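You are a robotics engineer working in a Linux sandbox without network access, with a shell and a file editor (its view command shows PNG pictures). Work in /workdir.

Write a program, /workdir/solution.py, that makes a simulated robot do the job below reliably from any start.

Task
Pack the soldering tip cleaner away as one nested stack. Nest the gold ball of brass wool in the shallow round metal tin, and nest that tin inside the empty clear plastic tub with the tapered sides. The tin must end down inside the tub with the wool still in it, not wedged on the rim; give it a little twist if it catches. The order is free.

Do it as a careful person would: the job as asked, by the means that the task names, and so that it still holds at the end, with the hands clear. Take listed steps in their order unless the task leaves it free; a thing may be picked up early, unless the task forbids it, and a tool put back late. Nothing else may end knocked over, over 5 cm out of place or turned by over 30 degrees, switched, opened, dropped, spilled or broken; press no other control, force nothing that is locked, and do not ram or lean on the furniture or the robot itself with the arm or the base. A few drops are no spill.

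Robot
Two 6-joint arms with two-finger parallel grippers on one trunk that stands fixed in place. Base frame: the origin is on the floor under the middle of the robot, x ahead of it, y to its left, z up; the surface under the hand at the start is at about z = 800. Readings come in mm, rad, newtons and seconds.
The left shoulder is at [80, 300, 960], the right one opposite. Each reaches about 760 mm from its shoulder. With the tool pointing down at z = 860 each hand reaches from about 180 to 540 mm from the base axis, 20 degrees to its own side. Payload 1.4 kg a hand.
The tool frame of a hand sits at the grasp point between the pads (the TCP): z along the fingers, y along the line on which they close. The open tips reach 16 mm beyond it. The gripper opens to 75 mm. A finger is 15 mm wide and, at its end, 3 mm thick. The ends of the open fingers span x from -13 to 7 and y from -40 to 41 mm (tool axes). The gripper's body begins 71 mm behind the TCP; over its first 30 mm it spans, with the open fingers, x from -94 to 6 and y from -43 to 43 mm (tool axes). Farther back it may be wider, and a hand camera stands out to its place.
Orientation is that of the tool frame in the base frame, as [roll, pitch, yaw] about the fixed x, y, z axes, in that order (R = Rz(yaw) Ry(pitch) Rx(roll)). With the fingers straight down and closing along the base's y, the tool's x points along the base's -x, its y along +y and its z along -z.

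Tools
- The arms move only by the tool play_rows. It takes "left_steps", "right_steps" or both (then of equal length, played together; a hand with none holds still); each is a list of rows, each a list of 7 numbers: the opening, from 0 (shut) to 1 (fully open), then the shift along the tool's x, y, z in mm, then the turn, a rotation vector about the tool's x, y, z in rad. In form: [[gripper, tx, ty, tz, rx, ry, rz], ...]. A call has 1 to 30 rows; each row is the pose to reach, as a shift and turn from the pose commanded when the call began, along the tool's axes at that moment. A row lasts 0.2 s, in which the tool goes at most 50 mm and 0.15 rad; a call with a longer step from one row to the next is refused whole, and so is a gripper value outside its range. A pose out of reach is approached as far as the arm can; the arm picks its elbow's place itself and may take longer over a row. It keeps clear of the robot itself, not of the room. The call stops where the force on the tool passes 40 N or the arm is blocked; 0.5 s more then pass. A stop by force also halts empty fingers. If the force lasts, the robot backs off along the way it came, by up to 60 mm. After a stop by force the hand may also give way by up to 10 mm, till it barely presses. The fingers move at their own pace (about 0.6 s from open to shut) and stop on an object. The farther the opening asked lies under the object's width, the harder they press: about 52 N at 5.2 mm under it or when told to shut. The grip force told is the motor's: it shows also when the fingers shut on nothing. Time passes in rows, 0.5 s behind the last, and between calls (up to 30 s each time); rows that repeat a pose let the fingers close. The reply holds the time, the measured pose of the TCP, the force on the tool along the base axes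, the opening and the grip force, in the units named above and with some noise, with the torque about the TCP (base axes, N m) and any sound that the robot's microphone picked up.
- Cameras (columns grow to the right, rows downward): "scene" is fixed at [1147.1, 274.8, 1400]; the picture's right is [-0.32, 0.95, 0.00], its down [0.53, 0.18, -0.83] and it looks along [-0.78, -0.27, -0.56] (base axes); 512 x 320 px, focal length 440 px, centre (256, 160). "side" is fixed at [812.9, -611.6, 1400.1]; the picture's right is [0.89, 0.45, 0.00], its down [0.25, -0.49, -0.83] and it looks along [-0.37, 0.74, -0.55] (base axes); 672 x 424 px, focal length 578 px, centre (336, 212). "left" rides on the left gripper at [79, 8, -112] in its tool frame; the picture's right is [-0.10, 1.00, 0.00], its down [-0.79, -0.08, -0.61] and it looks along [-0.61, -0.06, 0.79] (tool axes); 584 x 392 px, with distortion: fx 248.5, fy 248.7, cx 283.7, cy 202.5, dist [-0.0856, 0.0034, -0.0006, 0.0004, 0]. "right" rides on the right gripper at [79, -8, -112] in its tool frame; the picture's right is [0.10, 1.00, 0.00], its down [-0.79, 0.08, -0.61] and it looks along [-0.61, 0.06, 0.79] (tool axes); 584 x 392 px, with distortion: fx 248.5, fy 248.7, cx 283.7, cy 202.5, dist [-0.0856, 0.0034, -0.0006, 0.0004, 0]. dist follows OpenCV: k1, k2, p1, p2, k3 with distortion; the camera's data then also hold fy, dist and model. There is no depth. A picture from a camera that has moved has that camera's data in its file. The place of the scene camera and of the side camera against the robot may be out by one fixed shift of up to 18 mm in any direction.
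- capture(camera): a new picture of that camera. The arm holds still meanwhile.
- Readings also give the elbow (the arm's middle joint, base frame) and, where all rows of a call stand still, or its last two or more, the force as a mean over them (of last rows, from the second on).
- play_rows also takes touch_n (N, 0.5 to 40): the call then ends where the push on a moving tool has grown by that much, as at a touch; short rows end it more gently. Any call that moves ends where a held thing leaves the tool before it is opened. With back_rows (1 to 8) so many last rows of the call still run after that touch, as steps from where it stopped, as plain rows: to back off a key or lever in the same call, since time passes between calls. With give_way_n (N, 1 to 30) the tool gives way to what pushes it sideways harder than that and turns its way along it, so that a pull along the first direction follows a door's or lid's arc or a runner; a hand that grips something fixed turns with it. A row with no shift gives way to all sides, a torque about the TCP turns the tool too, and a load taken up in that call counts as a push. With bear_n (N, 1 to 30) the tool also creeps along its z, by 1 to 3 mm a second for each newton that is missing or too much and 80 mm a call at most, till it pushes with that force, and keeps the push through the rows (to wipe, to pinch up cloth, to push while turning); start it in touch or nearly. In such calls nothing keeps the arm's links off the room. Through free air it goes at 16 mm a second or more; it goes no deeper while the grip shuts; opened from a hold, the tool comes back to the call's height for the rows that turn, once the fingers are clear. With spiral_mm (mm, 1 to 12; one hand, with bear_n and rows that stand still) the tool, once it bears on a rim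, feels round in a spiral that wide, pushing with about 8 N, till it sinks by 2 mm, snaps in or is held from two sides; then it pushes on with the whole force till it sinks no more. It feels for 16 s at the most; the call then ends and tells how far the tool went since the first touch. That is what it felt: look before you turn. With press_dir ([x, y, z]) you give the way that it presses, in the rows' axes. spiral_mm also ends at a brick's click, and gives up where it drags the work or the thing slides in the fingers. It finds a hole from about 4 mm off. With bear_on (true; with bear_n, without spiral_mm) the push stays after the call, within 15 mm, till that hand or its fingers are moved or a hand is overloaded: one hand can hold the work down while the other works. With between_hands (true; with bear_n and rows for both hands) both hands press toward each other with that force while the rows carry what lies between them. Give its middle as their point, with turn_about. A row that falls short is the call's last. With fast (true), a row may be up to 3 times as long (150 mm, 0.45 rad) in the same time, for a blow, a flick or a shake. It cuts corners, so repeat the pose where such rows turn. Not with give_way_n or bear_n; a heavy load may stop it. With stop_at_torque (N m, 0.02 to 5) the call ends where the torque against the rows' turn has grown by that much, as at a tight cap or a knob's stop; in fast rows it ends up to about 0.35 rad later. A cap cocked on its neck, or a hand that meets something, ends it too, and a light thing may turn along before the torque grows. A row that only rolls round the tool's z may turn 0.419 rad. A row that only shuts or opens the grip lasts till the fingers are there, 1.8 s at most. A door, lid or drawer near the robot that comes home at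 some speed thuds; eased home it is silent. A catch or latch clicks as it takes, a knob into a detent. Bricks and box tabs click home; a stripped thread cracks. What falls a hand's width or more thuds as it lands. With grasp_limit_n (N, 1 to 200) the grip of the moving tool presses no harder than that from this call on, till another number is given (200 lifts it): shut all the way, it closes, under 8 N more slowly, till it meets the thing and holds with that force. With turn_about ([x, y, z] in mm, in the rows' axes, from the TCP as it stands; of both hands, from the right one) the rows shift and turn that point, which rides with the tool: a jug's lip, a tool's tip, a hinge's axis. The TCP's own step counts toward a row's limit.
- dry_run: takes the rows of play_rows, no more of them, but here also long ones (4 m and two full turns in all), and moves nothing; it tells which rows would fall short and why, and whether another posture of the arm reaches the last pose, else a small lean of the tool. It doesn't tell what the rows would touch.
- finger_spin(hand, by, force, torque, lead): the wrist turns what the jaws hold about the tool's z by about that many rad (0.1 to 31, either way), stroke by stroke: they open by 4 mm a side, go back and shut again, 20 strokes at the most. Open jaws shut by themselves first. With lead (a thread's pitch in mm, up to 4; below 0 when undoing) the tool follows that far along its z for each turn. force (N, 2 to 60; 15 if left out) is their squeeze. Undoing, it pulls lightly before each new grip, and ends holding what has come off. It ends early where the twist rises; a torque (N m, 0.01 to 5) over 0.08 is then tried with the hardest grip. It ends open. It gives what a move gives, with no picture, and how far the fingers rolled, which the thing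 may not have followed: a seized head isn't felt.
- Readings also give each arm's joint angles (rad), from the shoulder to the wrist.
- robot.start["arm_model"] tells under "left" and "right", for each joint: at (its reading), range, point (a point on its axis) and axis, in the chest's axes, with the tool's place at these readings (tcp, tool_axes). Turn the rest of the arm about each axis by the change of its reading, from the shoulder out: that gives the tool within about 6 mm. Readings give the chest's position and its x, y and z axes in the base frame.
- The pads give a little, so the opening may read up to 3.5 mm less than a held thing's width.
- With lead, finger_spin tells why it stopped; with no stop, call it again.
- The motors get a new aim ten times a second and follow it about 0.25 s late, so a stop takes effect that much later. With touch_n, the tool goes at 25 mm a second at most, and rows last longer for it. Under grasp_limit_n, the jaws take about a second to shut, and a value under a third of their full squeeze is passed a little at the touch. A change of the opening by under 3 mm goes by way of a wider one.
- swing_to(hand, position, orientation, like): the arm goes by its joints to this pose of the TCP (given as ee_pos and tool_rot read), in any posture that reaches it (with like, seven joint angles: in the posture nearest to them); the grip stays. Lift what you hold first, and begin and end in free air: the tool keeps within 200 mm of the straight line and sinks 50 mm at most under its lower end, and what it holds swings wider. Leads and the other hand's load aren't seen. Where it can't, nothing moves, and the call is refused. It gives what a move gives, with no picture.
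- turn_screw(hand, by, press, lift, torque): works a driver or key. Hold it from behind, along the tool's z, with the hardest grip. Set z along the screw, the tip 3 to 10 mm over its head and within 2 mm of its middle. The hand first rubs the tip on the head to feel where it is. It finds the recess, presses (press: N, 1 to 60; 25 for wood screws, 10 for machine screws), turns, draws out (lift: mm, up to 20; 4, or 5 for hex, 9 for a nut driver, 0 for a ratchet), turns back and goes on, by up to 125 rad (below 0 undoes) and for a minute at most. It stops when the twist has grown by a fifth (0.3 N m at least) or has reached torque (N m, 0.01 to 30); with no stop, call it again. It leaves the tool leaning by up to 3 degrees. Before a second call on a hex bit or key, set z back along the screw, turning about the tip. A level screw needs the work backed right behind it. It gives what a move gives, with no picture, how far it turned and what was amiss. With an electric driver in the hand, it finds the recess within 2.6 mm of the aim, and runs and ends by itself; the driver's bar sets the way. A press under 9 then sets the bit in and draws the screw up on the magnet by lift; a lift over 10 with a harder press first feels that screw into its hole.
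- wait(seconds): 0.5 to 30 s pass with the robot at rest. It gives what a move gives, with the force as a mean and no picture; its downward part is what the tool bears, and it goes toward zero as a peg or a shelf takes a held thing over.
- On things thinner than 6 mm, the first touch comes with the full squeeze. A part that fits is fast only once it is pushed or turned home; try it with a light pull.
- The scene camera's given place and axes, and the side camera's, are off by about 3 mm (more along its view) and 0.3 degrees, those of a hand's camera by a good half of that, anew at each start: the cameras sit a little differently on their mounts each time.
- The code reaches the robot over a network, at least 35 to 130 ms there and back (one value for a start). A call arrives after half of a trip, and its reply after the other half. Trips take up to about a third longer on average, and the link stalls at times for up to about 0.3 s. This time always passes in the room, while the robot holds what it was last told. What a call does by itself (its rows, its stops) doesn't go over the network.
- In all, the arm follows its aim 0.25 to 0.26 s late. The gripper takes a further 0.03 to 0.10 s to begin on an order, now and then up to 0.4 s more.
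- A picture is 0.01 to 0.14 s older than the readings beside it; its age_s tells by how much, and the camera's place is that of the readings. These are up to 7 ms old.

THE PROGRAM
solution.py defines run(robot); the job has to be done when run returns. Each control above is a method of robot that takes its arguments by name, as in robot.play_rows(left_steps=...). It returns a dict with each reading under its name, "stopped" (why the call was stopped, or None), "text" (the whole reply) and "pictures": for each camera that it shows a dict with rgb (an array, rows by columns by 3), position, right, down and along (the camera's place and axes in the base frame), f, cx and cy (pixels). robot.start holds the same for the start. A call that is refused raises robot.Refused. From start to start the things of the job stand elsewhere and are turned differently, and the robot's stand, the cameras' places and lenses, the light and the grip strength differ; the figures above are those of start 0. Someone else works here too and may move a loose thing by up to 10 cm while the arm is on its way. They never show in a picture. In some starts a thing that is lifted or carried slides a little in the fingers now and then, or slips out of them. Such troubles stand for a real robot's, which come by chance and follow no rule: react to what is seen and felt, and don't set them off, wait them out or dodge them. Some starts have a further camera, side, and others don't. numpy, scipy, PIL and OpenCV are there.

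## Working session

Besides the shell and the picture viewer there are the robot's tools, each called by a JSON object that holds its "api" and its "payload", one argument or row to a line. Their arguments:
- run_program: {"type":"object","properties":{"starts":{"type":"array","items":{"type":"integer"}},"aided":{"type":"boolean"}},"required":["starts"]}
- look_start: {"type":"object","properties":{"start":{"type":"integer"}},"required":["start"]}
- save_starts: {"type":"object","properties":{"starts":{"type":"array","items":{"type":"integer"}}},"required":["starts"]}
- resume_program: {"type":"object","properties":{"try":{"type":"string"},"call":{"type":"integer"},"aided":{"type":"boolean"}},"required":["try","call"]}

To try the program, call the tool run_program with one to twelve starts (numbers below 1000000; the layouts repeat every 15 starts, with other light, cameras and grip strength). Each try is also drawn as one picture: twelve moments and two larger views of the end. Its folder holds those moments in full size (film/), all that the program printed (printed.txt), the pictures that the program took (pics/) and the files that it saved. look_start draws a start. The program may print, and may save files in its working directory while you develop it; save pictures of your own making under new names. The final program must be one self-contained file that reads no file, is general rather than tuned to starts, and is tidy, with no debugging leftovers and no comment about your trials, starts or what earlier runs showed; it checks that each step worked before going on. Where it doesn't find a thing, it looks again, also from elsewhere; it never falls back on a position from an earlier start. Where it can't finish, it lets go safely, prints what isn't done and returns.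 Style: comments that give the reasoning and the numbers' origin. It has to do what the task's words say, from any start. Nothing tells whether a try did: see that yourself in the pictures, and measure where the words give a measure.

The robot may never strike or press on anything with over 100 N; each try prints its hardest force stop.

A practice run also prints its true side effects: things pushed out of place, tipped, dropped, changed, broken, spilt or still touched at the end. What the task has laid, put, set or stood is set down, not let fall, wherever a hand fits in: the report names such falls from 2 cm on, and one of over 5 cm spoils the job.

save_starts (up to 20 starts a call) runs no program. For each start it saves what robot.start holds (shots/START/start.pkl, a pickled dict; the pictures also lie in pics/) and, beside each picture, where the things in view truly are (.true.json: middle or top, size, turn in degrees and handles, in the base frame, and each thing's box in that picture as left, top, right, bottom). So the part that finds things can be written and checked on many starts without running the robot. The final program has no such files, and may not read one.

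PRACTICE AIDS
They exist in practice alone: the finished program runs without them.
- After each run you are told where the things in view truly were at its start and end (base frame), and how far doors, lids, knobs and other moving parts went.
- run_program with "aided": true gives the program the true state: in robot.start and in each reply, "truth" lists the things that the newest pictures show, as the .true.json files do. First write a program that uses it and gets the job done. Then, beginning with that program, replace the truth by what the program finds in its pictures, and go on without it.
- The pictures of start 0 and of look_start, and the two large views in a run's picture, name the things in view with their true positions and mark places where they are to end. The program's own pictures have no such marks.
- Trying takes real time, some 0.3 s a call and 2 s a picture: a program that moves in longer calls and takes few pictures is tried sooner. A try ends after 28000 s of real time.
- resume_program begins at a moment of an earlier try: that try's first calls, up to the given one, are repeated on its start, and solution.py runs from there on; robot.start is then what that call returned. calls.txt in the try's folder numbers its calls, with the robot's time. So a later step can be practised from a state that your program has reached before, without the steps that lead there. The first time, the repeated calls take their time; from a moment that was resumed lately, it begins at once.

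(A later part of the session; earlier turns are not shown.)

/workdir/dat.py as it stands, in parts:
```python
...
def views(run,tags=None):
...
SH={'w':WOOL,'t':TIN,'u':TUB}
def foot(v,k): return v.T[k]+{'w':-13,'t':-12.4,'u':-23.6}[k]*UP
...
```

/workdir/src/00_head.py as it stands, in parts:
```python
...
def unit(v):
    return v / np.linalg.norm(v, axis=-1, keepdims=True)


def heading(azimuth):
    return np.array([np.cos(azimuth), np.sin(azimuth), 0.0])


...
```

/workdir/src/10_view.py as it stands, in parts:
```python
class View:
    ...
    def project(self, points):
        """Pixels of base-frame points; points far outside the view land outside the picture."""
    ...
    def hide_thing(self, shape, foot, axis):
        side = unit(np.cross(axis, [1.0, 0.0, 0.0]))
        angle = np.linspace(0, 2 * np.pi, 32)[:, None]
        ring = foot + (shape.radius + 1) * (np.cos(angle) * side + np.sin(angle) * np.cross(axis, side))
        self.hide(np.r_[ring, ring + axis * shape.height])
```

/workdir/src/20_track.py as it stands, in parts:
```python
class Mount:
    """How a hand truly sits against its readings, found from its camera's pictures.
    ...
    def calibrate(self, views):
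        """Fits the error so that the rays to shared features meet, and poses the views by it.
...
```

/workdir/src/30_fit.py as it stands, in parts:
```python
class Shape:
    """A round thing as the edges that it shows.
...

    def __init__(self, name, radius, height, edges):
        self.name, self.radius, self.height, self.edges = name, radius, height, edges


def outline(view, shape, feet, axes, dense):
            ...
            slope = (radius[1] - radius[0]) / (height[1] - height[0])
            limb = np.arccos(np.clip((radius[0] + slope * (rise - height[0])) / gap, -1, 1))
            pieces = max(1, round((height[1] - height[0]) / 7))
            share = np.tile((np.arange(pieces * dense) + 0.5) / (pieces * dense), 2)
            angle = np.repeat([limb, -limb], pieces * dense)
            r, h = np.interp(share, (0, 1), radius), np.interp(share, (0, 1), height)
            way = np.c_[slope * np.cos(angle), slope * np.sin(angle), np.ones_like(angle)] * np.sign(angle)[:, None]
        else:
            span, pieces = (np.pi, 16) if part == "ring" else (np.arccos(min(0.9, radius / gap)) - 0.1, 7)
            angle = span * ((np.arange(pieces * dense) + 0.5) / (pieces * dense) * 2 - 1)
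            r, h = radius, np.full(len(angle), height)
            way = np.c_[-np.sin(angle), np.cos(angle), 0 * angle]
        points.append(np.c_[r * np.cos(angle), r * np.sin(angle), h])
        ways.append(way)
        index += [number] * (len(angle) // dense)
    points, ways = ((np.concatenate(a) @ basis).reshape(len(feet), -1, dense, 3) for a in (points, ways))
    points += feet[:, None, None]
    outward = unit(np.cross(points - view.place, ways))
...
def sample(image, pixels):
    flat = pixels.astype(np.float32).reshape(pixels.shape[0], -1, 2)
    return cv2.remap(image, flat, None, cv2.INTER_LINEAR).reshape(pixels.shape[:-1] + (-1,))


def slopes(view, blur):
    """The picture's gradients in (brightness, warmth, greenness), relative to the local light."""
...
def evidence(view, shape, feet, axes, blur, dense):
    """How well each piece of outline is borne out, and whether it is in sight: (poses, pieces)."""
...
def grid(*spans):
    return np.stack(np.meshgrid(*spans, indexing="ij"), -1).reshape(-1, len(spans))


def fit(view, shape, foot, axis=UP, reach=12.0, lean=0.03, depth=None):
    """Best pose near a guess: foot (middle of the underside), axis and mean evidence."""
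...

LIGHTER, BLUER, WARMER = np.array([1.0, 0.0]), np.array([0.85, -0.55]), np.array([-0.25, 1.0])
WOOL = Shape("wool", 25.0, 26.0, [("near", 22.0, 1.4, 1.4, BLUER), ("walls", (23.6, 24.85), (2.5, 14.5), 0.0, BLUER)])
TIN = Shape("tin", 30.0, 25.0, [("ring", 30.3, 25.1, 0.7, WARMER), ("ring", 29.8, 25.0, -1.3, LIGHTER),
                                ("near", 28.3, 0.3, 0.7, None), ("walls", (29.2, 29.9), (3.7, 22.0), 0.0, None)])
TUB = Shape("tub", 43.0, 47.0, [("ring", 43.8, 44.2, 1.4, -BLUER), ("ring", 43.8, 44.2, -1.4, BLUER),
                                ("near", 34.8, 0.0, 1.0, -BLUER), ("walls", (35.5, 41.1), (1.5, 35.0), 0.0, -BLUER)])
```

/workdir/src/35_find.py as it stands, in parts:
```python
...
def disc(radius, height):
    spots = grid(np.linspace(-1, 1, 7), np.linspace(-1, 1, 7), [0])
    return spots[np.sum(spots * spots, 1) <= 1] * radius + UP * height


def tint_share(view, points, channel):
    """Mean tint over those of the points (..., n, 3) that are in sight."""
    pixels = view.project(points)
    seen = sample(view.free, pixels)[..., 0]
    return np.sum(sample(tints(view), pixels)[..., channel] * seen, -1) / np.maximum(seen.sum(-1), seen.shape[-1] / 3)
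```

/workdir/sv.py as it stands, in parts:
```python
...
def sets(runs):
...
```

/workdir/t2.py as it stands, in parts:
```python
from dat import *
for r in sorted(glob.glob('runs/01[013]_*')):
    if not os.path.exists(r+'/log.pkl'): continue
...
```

```bash
cd /workdir; python3 - <<'E'
s=open('src/30_fit.py').read()
s=s.replace('''            span, pieces = (np.pi, 16) if part == "ring" else (np.arccos(min(0.9, radius / gap)) - 0.1, 7)
''','''            near_arc = np.arccos(min(0.9, radius / gap)) - 0.1
            span, pieces = {"ring": (np.pi, 16), "front": (2.0, 12), "near": (near_arc, 7)}[part]
''')
s=s.replace('TUB = Shape','''FULL_TIN = Shape("tin", 30.0, 30.0, [("front", *edge[1:]) for edge in TIN.edges[:2]] + TIN.edges[2:])
TUB = Shape''')
open('src/30_fit.py','w').write(s)
E
cat > t10.py <<'E'
from dat import *
def arc(r,h,v,f,a0,a1):
    n=unit((f-v.place)*FLAT); s=np.cross(UP,n); a=np.linspace(a0,a1,9)[:,None]
    return f+r*(np.cos(a)*n+np.sin(a)*s)+UP*h
for r in sorted(glob.glob('runs/01[013]_*')):
    seen=set()
    for v in views(r):
        if np.linalg.norm((v.T['w']-v.T['t'])[:2])>15 or v.T['w'][2]-v.T['t'][2]>22 or v.T['t'][2]>818 or v.tag=='survey': continue
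        if (v.tag,v.side) in seen or np.linalg.norm(v.T['t']-v.place)>330 or 'low' in v.tag or 'carry' in v.tag or 'tub' in v.tag: continue
        seen.add((v.tag,v.side))
        f0,a0,w0=fit(v,TIN,foot(v,'t'),reach=14)
        f,a,w=fit(v,FULL_TIN,foot(v,'t'),reach=14)
        prof=[[tint_share(v,arc(20,h,v,f,*aa)[None],0)[0] for aa in((-1.6,-.5),(-.5,.5),(.5,1.6))] for h in (36,40)]
        print(r[5:].replace('start',''),v.tag[:11].ljust(11),'wt%2d'%v.tilt['w'],'%.2f %.2f'%(w0,w),f-f0,'el%2.0f'%np.degrees(np.arcsin(unit(v.place-v.T['t'])[2])),'top %.2f'%tint_share(v,(f+disc(19,27))[None],0)[0],(np.array(prof)*10).round().astype(int).ravel())
E
python3 t10.py
```

```text
010_1 w down 2    wt 3 0.29 0.35 [ 0.2  0.1 -0.1] el23 top 0.62 [10 10  9 10 10 10]
010_1 w open      wt 0 0.27 0.34 [ 1.6  0.2 -1. ] el20 top 1.00 [1 0 1 0 0 0]
010_1 w up        wt 0 0.31 0.39 [-0.3 -0.   0.1] el25 top 1.00 [4 0 0 0 0 0]
010_1 w check     wt 0 0.33 0.40 [-0.3 -0.3  0.6] el31 top 1.00 [0 0 0 2 0 0]
010_1 w check2    wt 0 0.33 0.37 [-0.2  0.   0.9] el41 top 1.00 [3 0 4 0 0 1]
010_1 t far       wt 0 0.23 0.27 [ 0.3 -0.1  0.1] el36 top 1.00 [3 0 2 0 0 0]
010_1 t pick 80   wt 0 0.29 0.34 [-0.   0.   0.2] el42 top 1.00 [4 0 3 1 0 0]
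010_1 t pick 60   wt 0 0.28 0.34 [ 0.1 -0.2  0.3] el42 top 1.00 [4 0 3 1 0 0]
010_1 t pick 30   wt 0 0.26 0.32 [-0.6  0.   1. ] el37 top 0.99 [1 0 0 0 0 0]
010_1 t pick 0    wt 0 0.24 0.31 [-0.1  0.1 -0.1] el27 top 0.99 [4 2 0 2 4 0]
010_1 t grip      wt 0 0.20 0.27 [-0.1 -0.1  0.2] el27 top 1.00 [2 3 0 2 5 1]
010_1 t lift      wt 0 0.30 0.35 [-0.2  0.2  0.8] el43 top 1.00 [3 0 3 0 0 0]
010_3 w down 5    wt 5 0.23 0.30 [-0.2  0.2  0.1] el17 top 0.80 [10  9 10  2  2  0]
010_3 w open      wt 0 0.21 0.31 [ 0.2  0.2 -0.2] el14 top 0.95 [0 0 0 0 0 0]
010_3 w up        wt 0 0.28 0.36 [ 0.2 -0.3 -0.1] el21 top 0.94 [0 0 0 0 0 0]
010_3 w check     wt 0 0.32 0.39 [-0.3  0.2  0.3] el27 top 0.87 [0 0 0 0 0 0]
010_3 w check2    wt 0 0.35 0.37 [ 0.4  0.  -0.3] el39 top 0.78 [0 0 0 0 0 0]
010_3 t far       wt 0 0.26 0.32 [ 0.2  0.  -0. ] el37 top 0.99 [1 0 3 0 2 0]
010_3 t pick 80   wt 0 0.35 0.42 [-0.5  0.1  0.4] el39 top 0.98 [1 0 2 0 1 0]
010_3 t pick 60   wt 0 0.38 0.45 [ 1.1  0.2 -0.7] el40 top 1.00 [0 0 2 0 1 0]
010_3 t pick 30   wt 0 0.31 0.40 [ 0.2  0.2 -0.2] el34 top 0.98 [0 2 0 0 3 0]
010_3 t pick 0    wt 0 0.25 0.36 [ 0.2  0.3 -0.2] el24 top 0.98 [0 0 0 0 0 0]
010_3 t grip      wt 0 0.21 0.32 [ 0.4 -0.1 -0.2] el24 top 0.99 [1 0 1 0 0 0]
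010_3 t lift      wt 0 0.41 0.46 [ 0.1  0.1 -0.1] el42 top 1.00 [1 0 1 0 1 0]
011_1 w open      wt54 0.32 0.39 [ 0.1  0.4 -0.3] el21 top 0.01 [0 1 0 0 0 0]
011_1 w up        wt54 0.28 0.37 [0.1 0.1 0.2] el29 top 0.12 [0 1 2 9 6 7]
011_1 w check     wt54 0.30 0.40 [-0.2 -0.   0.2] el35 top 0.22 [ 5 10  5 10 10  9]
011_1 w check2    wt54 0.27 0.34 [ 0.9  0.4 -0.9] el40 top 0.37 [ 8 10  9 10 10 10]
011_1 t dst       wt54 0.31 0.37 [-0.1  0.2  0.4] el32 top 0.61 [ 5 10  2  2  9  1]
011_1 t far       wt54 0.28 0.34 [-0.2  0.2  0.7] el37 top 0.65 [2 9 2 3 7 0]
011_1 t pick 60   wt54 0.29 0.37 [ 0.4 -0.2 -0.3] el37 top 0.44 [1 7 3 1 8 0]
011_1 t pick 30   wt54 0.26 0.34 [-0.2  0.1  0.3] el33 top 0.35 [1 7 5 0 9 1]
011_1 t pick 0    wt54 0.27 0.35 [-0.1 -0.   0.2] el24 top 0.21 [ 2  5 10  1  5  9]
011_1 t grip      wt53 0.22 0.30 [-0.4  0.2  0.7] el24 top 0.26 [ 2  6 10  2  7  8]
011_3 w open      wt28 0.25 0.31 [ 0.1 -0.   0.1] el22 top 0.00 [ 6  4  0  8 10  5]
011_3 w up        wt28 0.26 0.33 [ 0.4 -0.2 -0.6] el30 top 0.07 [ 8 10  4  3  5  9]
011_3 w check     wt28 0.25 0.33 [ 0.2  0.2 -0.5] el36 top 0.29 [8 7 7 2 1 8]
011_3 w check2    wt28 0.21 0.27 [ 1.5 -0.7 -1.8] el41 top 0.40 [7 6 5 2 0 4]
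011_3 t dst       wt28 0.22 0.29 [-0.1 -0.1 -0.1] el29 top 0.80 [8 8 5 4 9 6]
011_3 t far       wt28 0.24 0.32 [-0.4  0.2  0.3] el38 top 0.78 [ 9 10 10  4  8 10]
011_3 t pick 60   wt28 0.27 0.35 [ 0.5  0.1 -0.2] el41 top 0.82 [ 9 10  8  6  9 10]
011_3 t pick 30   wt28 0.26 0.34 [ 0.1  0.3 -0. ] el37 top 0.70 [10 10  7  3  8  9]
011_3 t pick 0    wt28 0.23 0.30 [-0.2 -0.1  0.1] el29 top 0.55 [ 5 10  4  4  9  9]
011_3 t grip      wt 0 0.31 0.33 [-0.   0.  -0.1] el24 top 0.52 [0 0 0 0 0 0]
011_3 t lift      wt 0 0.33 0.39 [ 0.2  0.2 -0.4] el37 top 1.00 [3 1 1 1 0 0]
011_6 w open      wt39 0.28 0.34 [0.7 0.6 0.5] el16 top 0.00 [1 0 0 6 0 4]
011_6 w up        wt39 0.27 0.35 [ 0.3  0.2 -0.2] el24 top 0.22 [ 7  3  9  9  7 10]
011_6 w check     wt39 0.29 0.38 [ 0.3  0.1 -0.1] el30 top 0.10 [10 10 10  9  8  9]
011_6 w check2    wt39 0.26 0.34 [-0.5  0.2 -0.2] el40 top 0.31 [8 3 9 5 0 5]
011_6 t dst       wt39 0.27 0.34 [ 1.  -1.4 -1.3] el32 top 0.67 [ 5 10  4  5  9  1]
011_6 t far       wt39 0.29 0.35 [ 0.6 -0.1  0. ] el37 top 0.55 [4 7 0 6 4 0]
011_6 t pick 60   wt39 0.25 0.33 [-0.3  0.2  0.3] el30 top 0.37 [ 2 10  2  5  6  0]
011_6 t pick 30   wt39 0.26 0.33 [ 0.   0.  -0.1] el23 top 0.24 [0 9 4 3 9 1]
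011_6 t pick 0    wt39 0.21 0.25 [ 0.8 -0.7 -0.8] el13 top 0.03 [0 1 8 1 2 4]
011_6 t grip      wt40 0.24 0.33 [ 1.6 -0.  -0.7] el12 top 0.06 [ 0  4 10  0  3  3]
011_6 t open      wt 0 0.13 0.17 [-6.5  4.  -3.5] el16 top 0.00 [0 0 0 0 0 0]
011_6 t up        wt 0 0.15 0.17 [ 1.3 -0.5 -1.9] el27 top 0.70 [0 0 0 0 0 0]
011_6 t check     wt 0 0.18 0.20 [ 0.3  0.2 -0.5] el34 top 0.98 [0 0 0 0 0 0]
011_6 t check2    wt 0 0.26 0.27 [ 0.3  0.1 -0.3] el43 top 0.97 [2 0 1 0 0 0]
013_1 wool up     wt 0 0.29 0.36 [-0.2 -0.1  0.3] el24 top 1.00 [1 0 0 0 0 1]
013_1 wool check  wt 0 0.32 0.34 [-0.9 -1.   1.1] el37 top 1.00 [1 0 2 0 0 0]
013_1 tin far     wt 0 0.26 0.29 [ 0.2 -0.1 -0.4] el37 top 1.00 [3 0 2 0 0 0]
013_1 tin pick 60 wt 0 0.28 0.33 [ 0.2  0.  -0. ] el40 top 0.99 [3 0 2 0 0 0]
013_1 tin pick 30 wt 0 0.26 0.31 [ 0.3 -0.3  0.3] el37 top 1.00 [1 0 0 0 0 0]
013_1 tin pick 14 wt 0 0.27 0.33 [-0.   0.   0.2] el31 top 1.00 [0 0 0 1 1 0]
013_1 tin pick 0  wt 0 0.24 0.32 [-0.2 -0.  -0. ] el27 top 1.00 [3 3 0 3 5 1]
013_1 tin grip    wt 0 0.20 0.29 [-0.7  0.2  0.7] el24 top 1.00 [4 4 0 2 1 2]
013_2 wool up     wt 0 0.38 0.43 [ 0.1  0.1 -0.1] el36 top 0.99 [3 0 0 0 0 0]
013_2 wool check  wt 0 0.37 0.38 [-0.1 -0.2  0. ] el37 top 1.00 [3 1 2 4 1 0]
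013_2 tin far     wt 0 0.23 0.27 [ 0.3 -0.1  0. ] el34 top 1.00 [2 0 4 0 0 2]
013_2 tin pick 60 wt 0 0.24 0.32 [ 0.1 -0.1  0.1] el32 top 1.00 [1 0 2 0 0 1]
013_2 tin pick 30 wt 0 0.21 0.28 [ 0.3 -0.2 -0.1] el26 top 1.00 [2 1 0 3 2 0]
013_2 tin pick 14 wt 0 0.19 0.26 [ 0. -0. -0.] el20 top 1.00 [0 1 1 0 0 0]
013_2 trouble     wt 0 0.19 0.25 [-0.3  0.1  0.2] el20 top 1.00 [1 0 1 0 0 0]
013_3 wool up     wt 0 0.29 0.36 [ 0.2  0.2 -0.1] el25 top 0.93 [0 0 0 0 0 0]
013_3 wool check  wt 0 0.34 0.36 [-0.2 -0.2 -0. ] el37 top 0.63 [0 0 0 0 0 0]
013_3 tin far     wt 0 0.33 0.39 [-0.2 -0.1  0.3] el38 top 0.95 [3 0 1 1 1 0]
013_3 tin pick 60 wt 0 0.38 0.45 [ 0.4  0.  -0.2] el42 top 0.98 [2 0 2 1 0 1]
013_3 tin pick 30 wt 0 0.35 0.43 [ 0.3  0.1 -0.3] el39 top 0.99 [2 0 0 0 0 0]
013_3 tin pick 14 wt 0 0.31 0.41 [-0.1 -0.2  0.1] el31 top 0.97 [0 0 0 3 2 2]
013_3 tin pick 0  wt 0 0.31 0.42 [-0.  -0.1  0.1] el30 top 1.00 [1 1 0 5 1 3]
013_3 tin grip    wt 0 0.26 0.37 [ 0.1 -0.3  0.4] el29 top 0.99 [1 1 0 4 1 4]
013_3 trouble     wt 0 0.36 0.43 [ 0.1  0.2 -0.2] el40 top 0.99 [1 0 1 0 0 0]
013_5 wool up     wt 0 0.26 0.31 [-0.   0.1 -0.2] el24 top 1.00 [0 0 0 0 0 0]
013_5 wool check  wt 0 0.24 0.30 [ 0.6  0.5 -0.7] el34 top 1.00 [2 1 2 0 1 0]
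013_5 tin far     wt 0 0.33 0.38 [ 0.4 -0.1 -0.2] el38 top 1.00 [3 0 2 0 0 0]
013_5 tin pick 60 wt 0 0.35 0.41 [ 0.   0.1 -0. ] el32 top 0.99 [1 0 0 0 0 0]
013_5 tin pick 30 wt 0 0.32 0.41 [ 0.1  0.  -0.1] el28 top 1.00 [0 0 0 0 0 0]
013_5 tin pick 14 wt 0 0.23 0.30 [-0.5  0.1 -0.1] el21 top 0.99 [0 3 0 0 0 0]
013_5 tin pick 0  wt 0 0.22 0.29 [-0. -0. -0.] el16 top 1.00 [0 0 0 0 0 0]
013_5 tin grip    wt 0 0.18 0.25 [-0.3  0.4  0.2] el15 top 1.00 [0 0 0 0 0 0]
013_5 trouble     wt 0 0.32 0.39 [ 0.3  0.1 -0.1] el28 top 0.98 [0 0 0 0 0 0]
```

```bash
cd /workdir; cp -r src src_old1; cat > src/35_find.py <<'E'


def ramp(value, zero, one):
    return np.clip((value - zero) / (one - zero), 0, 1)


def tints(view):
    """Two maps from 0 to 1: BRASS, which is golden and speckled every way, and GREY."""
    if "tints" not in view.cache:
        by_x, by_y = (image[..., 0] for image in slopes(view, 0.7))
        xx, yy, xy = (cv2.GaussianBlur(image, (0, 0), 2.0) for image in (by_x * by_x, by_y * by_y, by_x * by_y))
        speckle = np.sqrt(np.maximum(0, (xx + yy) / 2 - np.sqrt((xx - yy) ** 2 / 4 + xy * xy)))
        red, green, blue = np.moveaxis(cv2.GaussianBlur(view.rgb.astype(np.float32), (0, 0), 1.5), 2, 0)
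        colour = (red - blue) / (red + 2)
        hue = (green - blue) / np.maximum(red - blue, 1)
        brass = ramp(speckle, 0.05, 0.12) * ramp(colour, 0.2, 0.35) * ramp(hue, 0.35, 0.5) * ramp(hue, 0.95, 0.8)
        view.cache["tints"] = np.dstack([brass, ramp(np.abs(colour), 0.42, 0.25)]).astype(np.float32)
    return view.cache["tints"]


def tint_share(view, points, tint):
    """Mean tint over those of the points (sets, n, 3) that are in sight."""
    pixels = view.project(points)
    seen = sample(view.free, pixels)[..., 0]
    return np.sum(sample(tints(view), pixels)[..., tint] * seen, -1) / np.maximum(seen.sum(-1), seen.shape[-1] / 3)


def disc(radius):
    spots = grid(np.linspace(-1, 1, 7), np.linspace(-1, 1, 7), [0])
    return spots[np.sum(spots * spots, 1) <= 1] * radius


def likeness(view, shape, feet):
    """From 0.3 to 1: how well the colour inside the outline suits the thing."""
    return 0.3 + 0.7 * tint_share(view, feet[:, None] + disc(0.75 * shape.radius) + UP * 26, shape.tint)


def search(views, shape, middle, span):
    """The likeliest place of a thing on the table within `span` of `middle`: score and foot."""
    xs, ys = (np.arange(m - s, m + s, 2.5) for m, s in zip(middle, span))
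    feet = grid(xs, ys, middle[2:])
    like = np.mean([np.concatenate([likeness(view, shape, part) for part in np.array_split(feet, 4)])
                    for view in views], 0)
    likely = np.flatnonzero(like > 0.55)
    edges = np.zeros((len(views), len(xs), len(ys)), np.float32)
    for view, chart in zip(views, edges):
        for part in np.array_split(likely, len(likely) // 2000 + 1) if len(likely) else []:
            worth, seen = evidence(view, shape, feet[part], UP[None], 1.2, 3)
            chart.flat[part] = np.sum(worth * seen, 1) / np.maximum(seen.sum(1), 0.6 * seen.shape[1])
    score = np.mean([cv2.dilate(chart, np.ones((3, 3))) for chart in edges], 0).ravel() * like
    return score.max(), feet[score.argmax()]


def spot(view, shape, guess, reach):
    """Foot of a thing that stands near the guess or was pushed up to 120 mm from it, or None."""
    for wide in (False, True):
        start = search([view], shape, guess, (120, 120))[1] if wide else guess
        foot, _, worth = fit(view, shape, start, reach=reach)
        if worth * likeness(view, shape, foot[None])[0] > shape.enough and abs(foot[2] - guess[2]) < reach:
            return foot
    return None


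def wool_seated(view, foot):
    """Whether the wool lies level in the tin; perched on the rim it stands 15 mm higher or more."""
    away = np.arctan2(*(foot - view.place)[1::-1])
    sectors = np.array([[heading(away + angle) for angle in np.linspace(a, a + 1.0, 9)] for a in (-1.5, -0.5, 0.5)])
    above = tint_share(view, foot + 20 * sectors + UP * 37, BRASS).max()
    return above < 0.65 and tint_share(view, (foot + disc(19) + UP * 27)[None], BRASS)[0] > 0.45


def bareness(views, feet):
    """How plain the table is within 55 mm of each foot: the colour's largest departure, negated."""
    patch = grid(np.arange(-54, 55, 4), np.arange(-54, 55, 4), [0])
    patch = patch[np.linalg.norm(patch, axis=1) < 55]
    odd = []
    for view in views:
        pixels = view.project(feet[:, None] + patch)
        colours = np.log(sample(view.rgb.astype(np.float32), pixels) + 10)
        departure = np.linalg.norm(colours - np.median(colours, 1, keepdims=True), axis=2)
        seen = sample(view.free, pixels)[..., 0] > 0.9
        odd.append(np.where(seen.mean(1) > 0.8, np.percentile(departure * seen, 98, axis=1), np.inf))
    return -np.min(odd, 0)
E
python3 - <<'E'
s=open('/workdir/src/30_fit.py').read()
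s=s.replace('''    def __init__(self, name, radius, height, edges):
        self.name, self.radius, self.height, self.edges = name, radius, height, edges
''','''    def __init__(self, name, radius, height, tint, enough, edges):
        self.name, self.radius, self.height = name, radius, height
        self.tint, self.enough, self.edges = tint, enough, edges
''')
s=s[:s.index('LIGHTER, BLUER')]+'''BRASS, GREY = 0, 1
LIGHTER, BLUER, WARMER = np.array([1.0, 0.0]), np.array([0.85, -0.55]), np.array([-0.25, 1.0])
WOOL = Shape("wool", 25.0, 26.0, BRASS, 0.19, [
    ("near", 22.0, 1.4, 1.4, BLUER), ("walls", (23.6, 24.85), (2.5, 14.5), 0.0, BLUER)])
TIN = Shape("tin", 30.0, 25.0, GREY, 0.22, [
    ("ring", 30.3, 25.1, 0.7, WARMER), ("ring", 29.8, 25.0, -1.3, LIGHTER),
    ("near", 28.3, 0.3, 0.7, None), ("walls", (29.2, 29.9), (3.7, 22.0), 0.0, None)])
FULL_TIN = Shape("tin with the wool", 30.0, 30.0, BRASS, 0.16,
                 [("front", *edge[1:]) for edge in TIN.edges[:2]] + TIN.edges[2:])
TUB = Shape("tub", 43.0, 47.0, GREY, 0.17, [
    ("ring", 43.8, 44.2, 1.4, -BLUER), ("ring", 43.8, 44.2, -1.4, BLUER),
    ("near", 34.8, 0.0, 1.0, -BLUER), ("walls", (35.5, 41.1), (1.5, 35.0), 0.0, -BLUER)])
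'''
open('/workdir/src/30_fit.py','w').write(s)
E
cat > t11.py <<'E'
from sv import *
for r,first,vs in sets(sorted(glob.glob('runs/013*'))):
    Mount(first).calibrate(vs); t0=time.time(); o=[]
    for k,sh in (('w',WOOL),('t',TIN),('t',FULL_TIN),('u',TUB)):
        s,f=search(vs,sh,np.array([625,0,803.]),(175,330)); o.append('%.2f(%3.0f)'%(s,np.linalg.norm((f-foot(vs[0],k))[:2])))
    G=grid(np.arange(540,661,15.),np.arange(-120,121,15.),[803.]); b=bareness(vs,G)
    print(r[9:],vs[0].side[0],*o,'load' if np.linalg.norm(vs[-1].T['w']-vs[-1].T['t'])<9 else '    ',round(time.time()-t0,1),[(*G[i,:2].astype(int).tolist(),round(float(b[i]),2)) for i in np.argsort(-b)[[0,5,20]]])
rng=np.random.default_rng(0)
for r in sorted(glob.glob('runs/013*')):
    for v in views(r,['wool carry 1','tin carry 1','wool pick 60'])[:4]:
        k,h={'wool c':('t','w'),'tin ca':('u','t'),'wool p':('w',None)}[v.tag[:6]]
        if h:
            sh=WOOL if h=='w' else FULL_TIN; f,a,w=fit(v,sh,foot(v,h)); v.hide_thing(sh,f,a)
        f0=spot(v,SH[k],foot(v,k),12); o=[]; t0=time.time()
        for i in range(3):
            f=spot(v,SH[k],f0+heading(rng.uniform(0,6.3))*rng.uniform(20,100)+UP*rng.uniform(-2,2),12); o.append(None if f is None else round(np.linalg.norm(f-f0)))
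        print(r[9:],v.tag,o,round(time.time()-t0,1))
E
python3 t11.py
```

```text
start1 r 0.33(  9) 0.31(  9) 0.10(104) 0.17(  7)      11.5 [(570, 120, -0.39), (555, 105, -0.93), (540, -30, -1.1)]
start1 l 0.19( 13) 0.14(315) 0.19( 11) 0.23( 10) load 12.2 [(570, 120, -0.37), (660, -90, -0.41), (615, -60, -0.59)]
start2 r 0.35(  4) 0.31(  7) 0.11(155) 0.21(  9)      10.1 [(570, 30, -0.29), (615, 45, -0.33), (645, 75, -0.47)]
start2 l 0.21(  5) 0.13( 68) 0.17(  6) 0.25(  8) load 12.7 [(570, 30, -0.39), (540, 45, -0.53), (615, -120, -0.83)]
start3 r 0.28( 10) 0.30(  9) 0.12(128) 0.18(  7)      10.1 [(570, -120, -0.49), (570, -105, -0.68), (615, -15, -1.23)]
start3 l 0.25(  2) 0.25(  4) 0.08(143) 0.11( 98)      16.7 [(570, -120, -0.52), (570, -105, -1.54), (630, -120, -1.91)]
start5 r 0.31(  6) 0.24(  8) 0.11(206) 0.12(  8)      9.1 [(660, 105, -0.3), (660, 60, -0.81), (570, -60, -0.97)]
start5 l 0.16(  5) 0.14(202) 0.23(  5) 0.18(  6) load 10.1 [(660, 60, -0.36), (660, -15, -0.56), (645, -45, -0.87)]
start1 wool pick 60 [1, 1, 1] 0.6
start1 wool pick 60 [0, 1, 0] 0.6
start1 wool carry 1 [0, 0, 0] 4.6
start1 tin carry 1 [0, 0, 0] 3.6
start2 wool pick 60 [0, 0, 0] 0.8
start2 wool pick 60 [0, 0, 0] 0.6Traceback (most recent call last):
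  File "/workdir/t11.py", line 16, in <module>
    f=spot(v,SH[k],f0+heading(rng.uniform(0,6.3))*rng.uniform(20,100)+UP*rng.uniform(-2,2),12); o.append(None if f is None else round(np.linalg.norm(f-f0)))
                   ~~^~~~~~~~~~~~~~~~~~~~~~~~~~~~~~~~~~~~~~~~~~~~~~~~
TypeError: unsupported operand type(s) for +: 'NoneType' and 'float'
```

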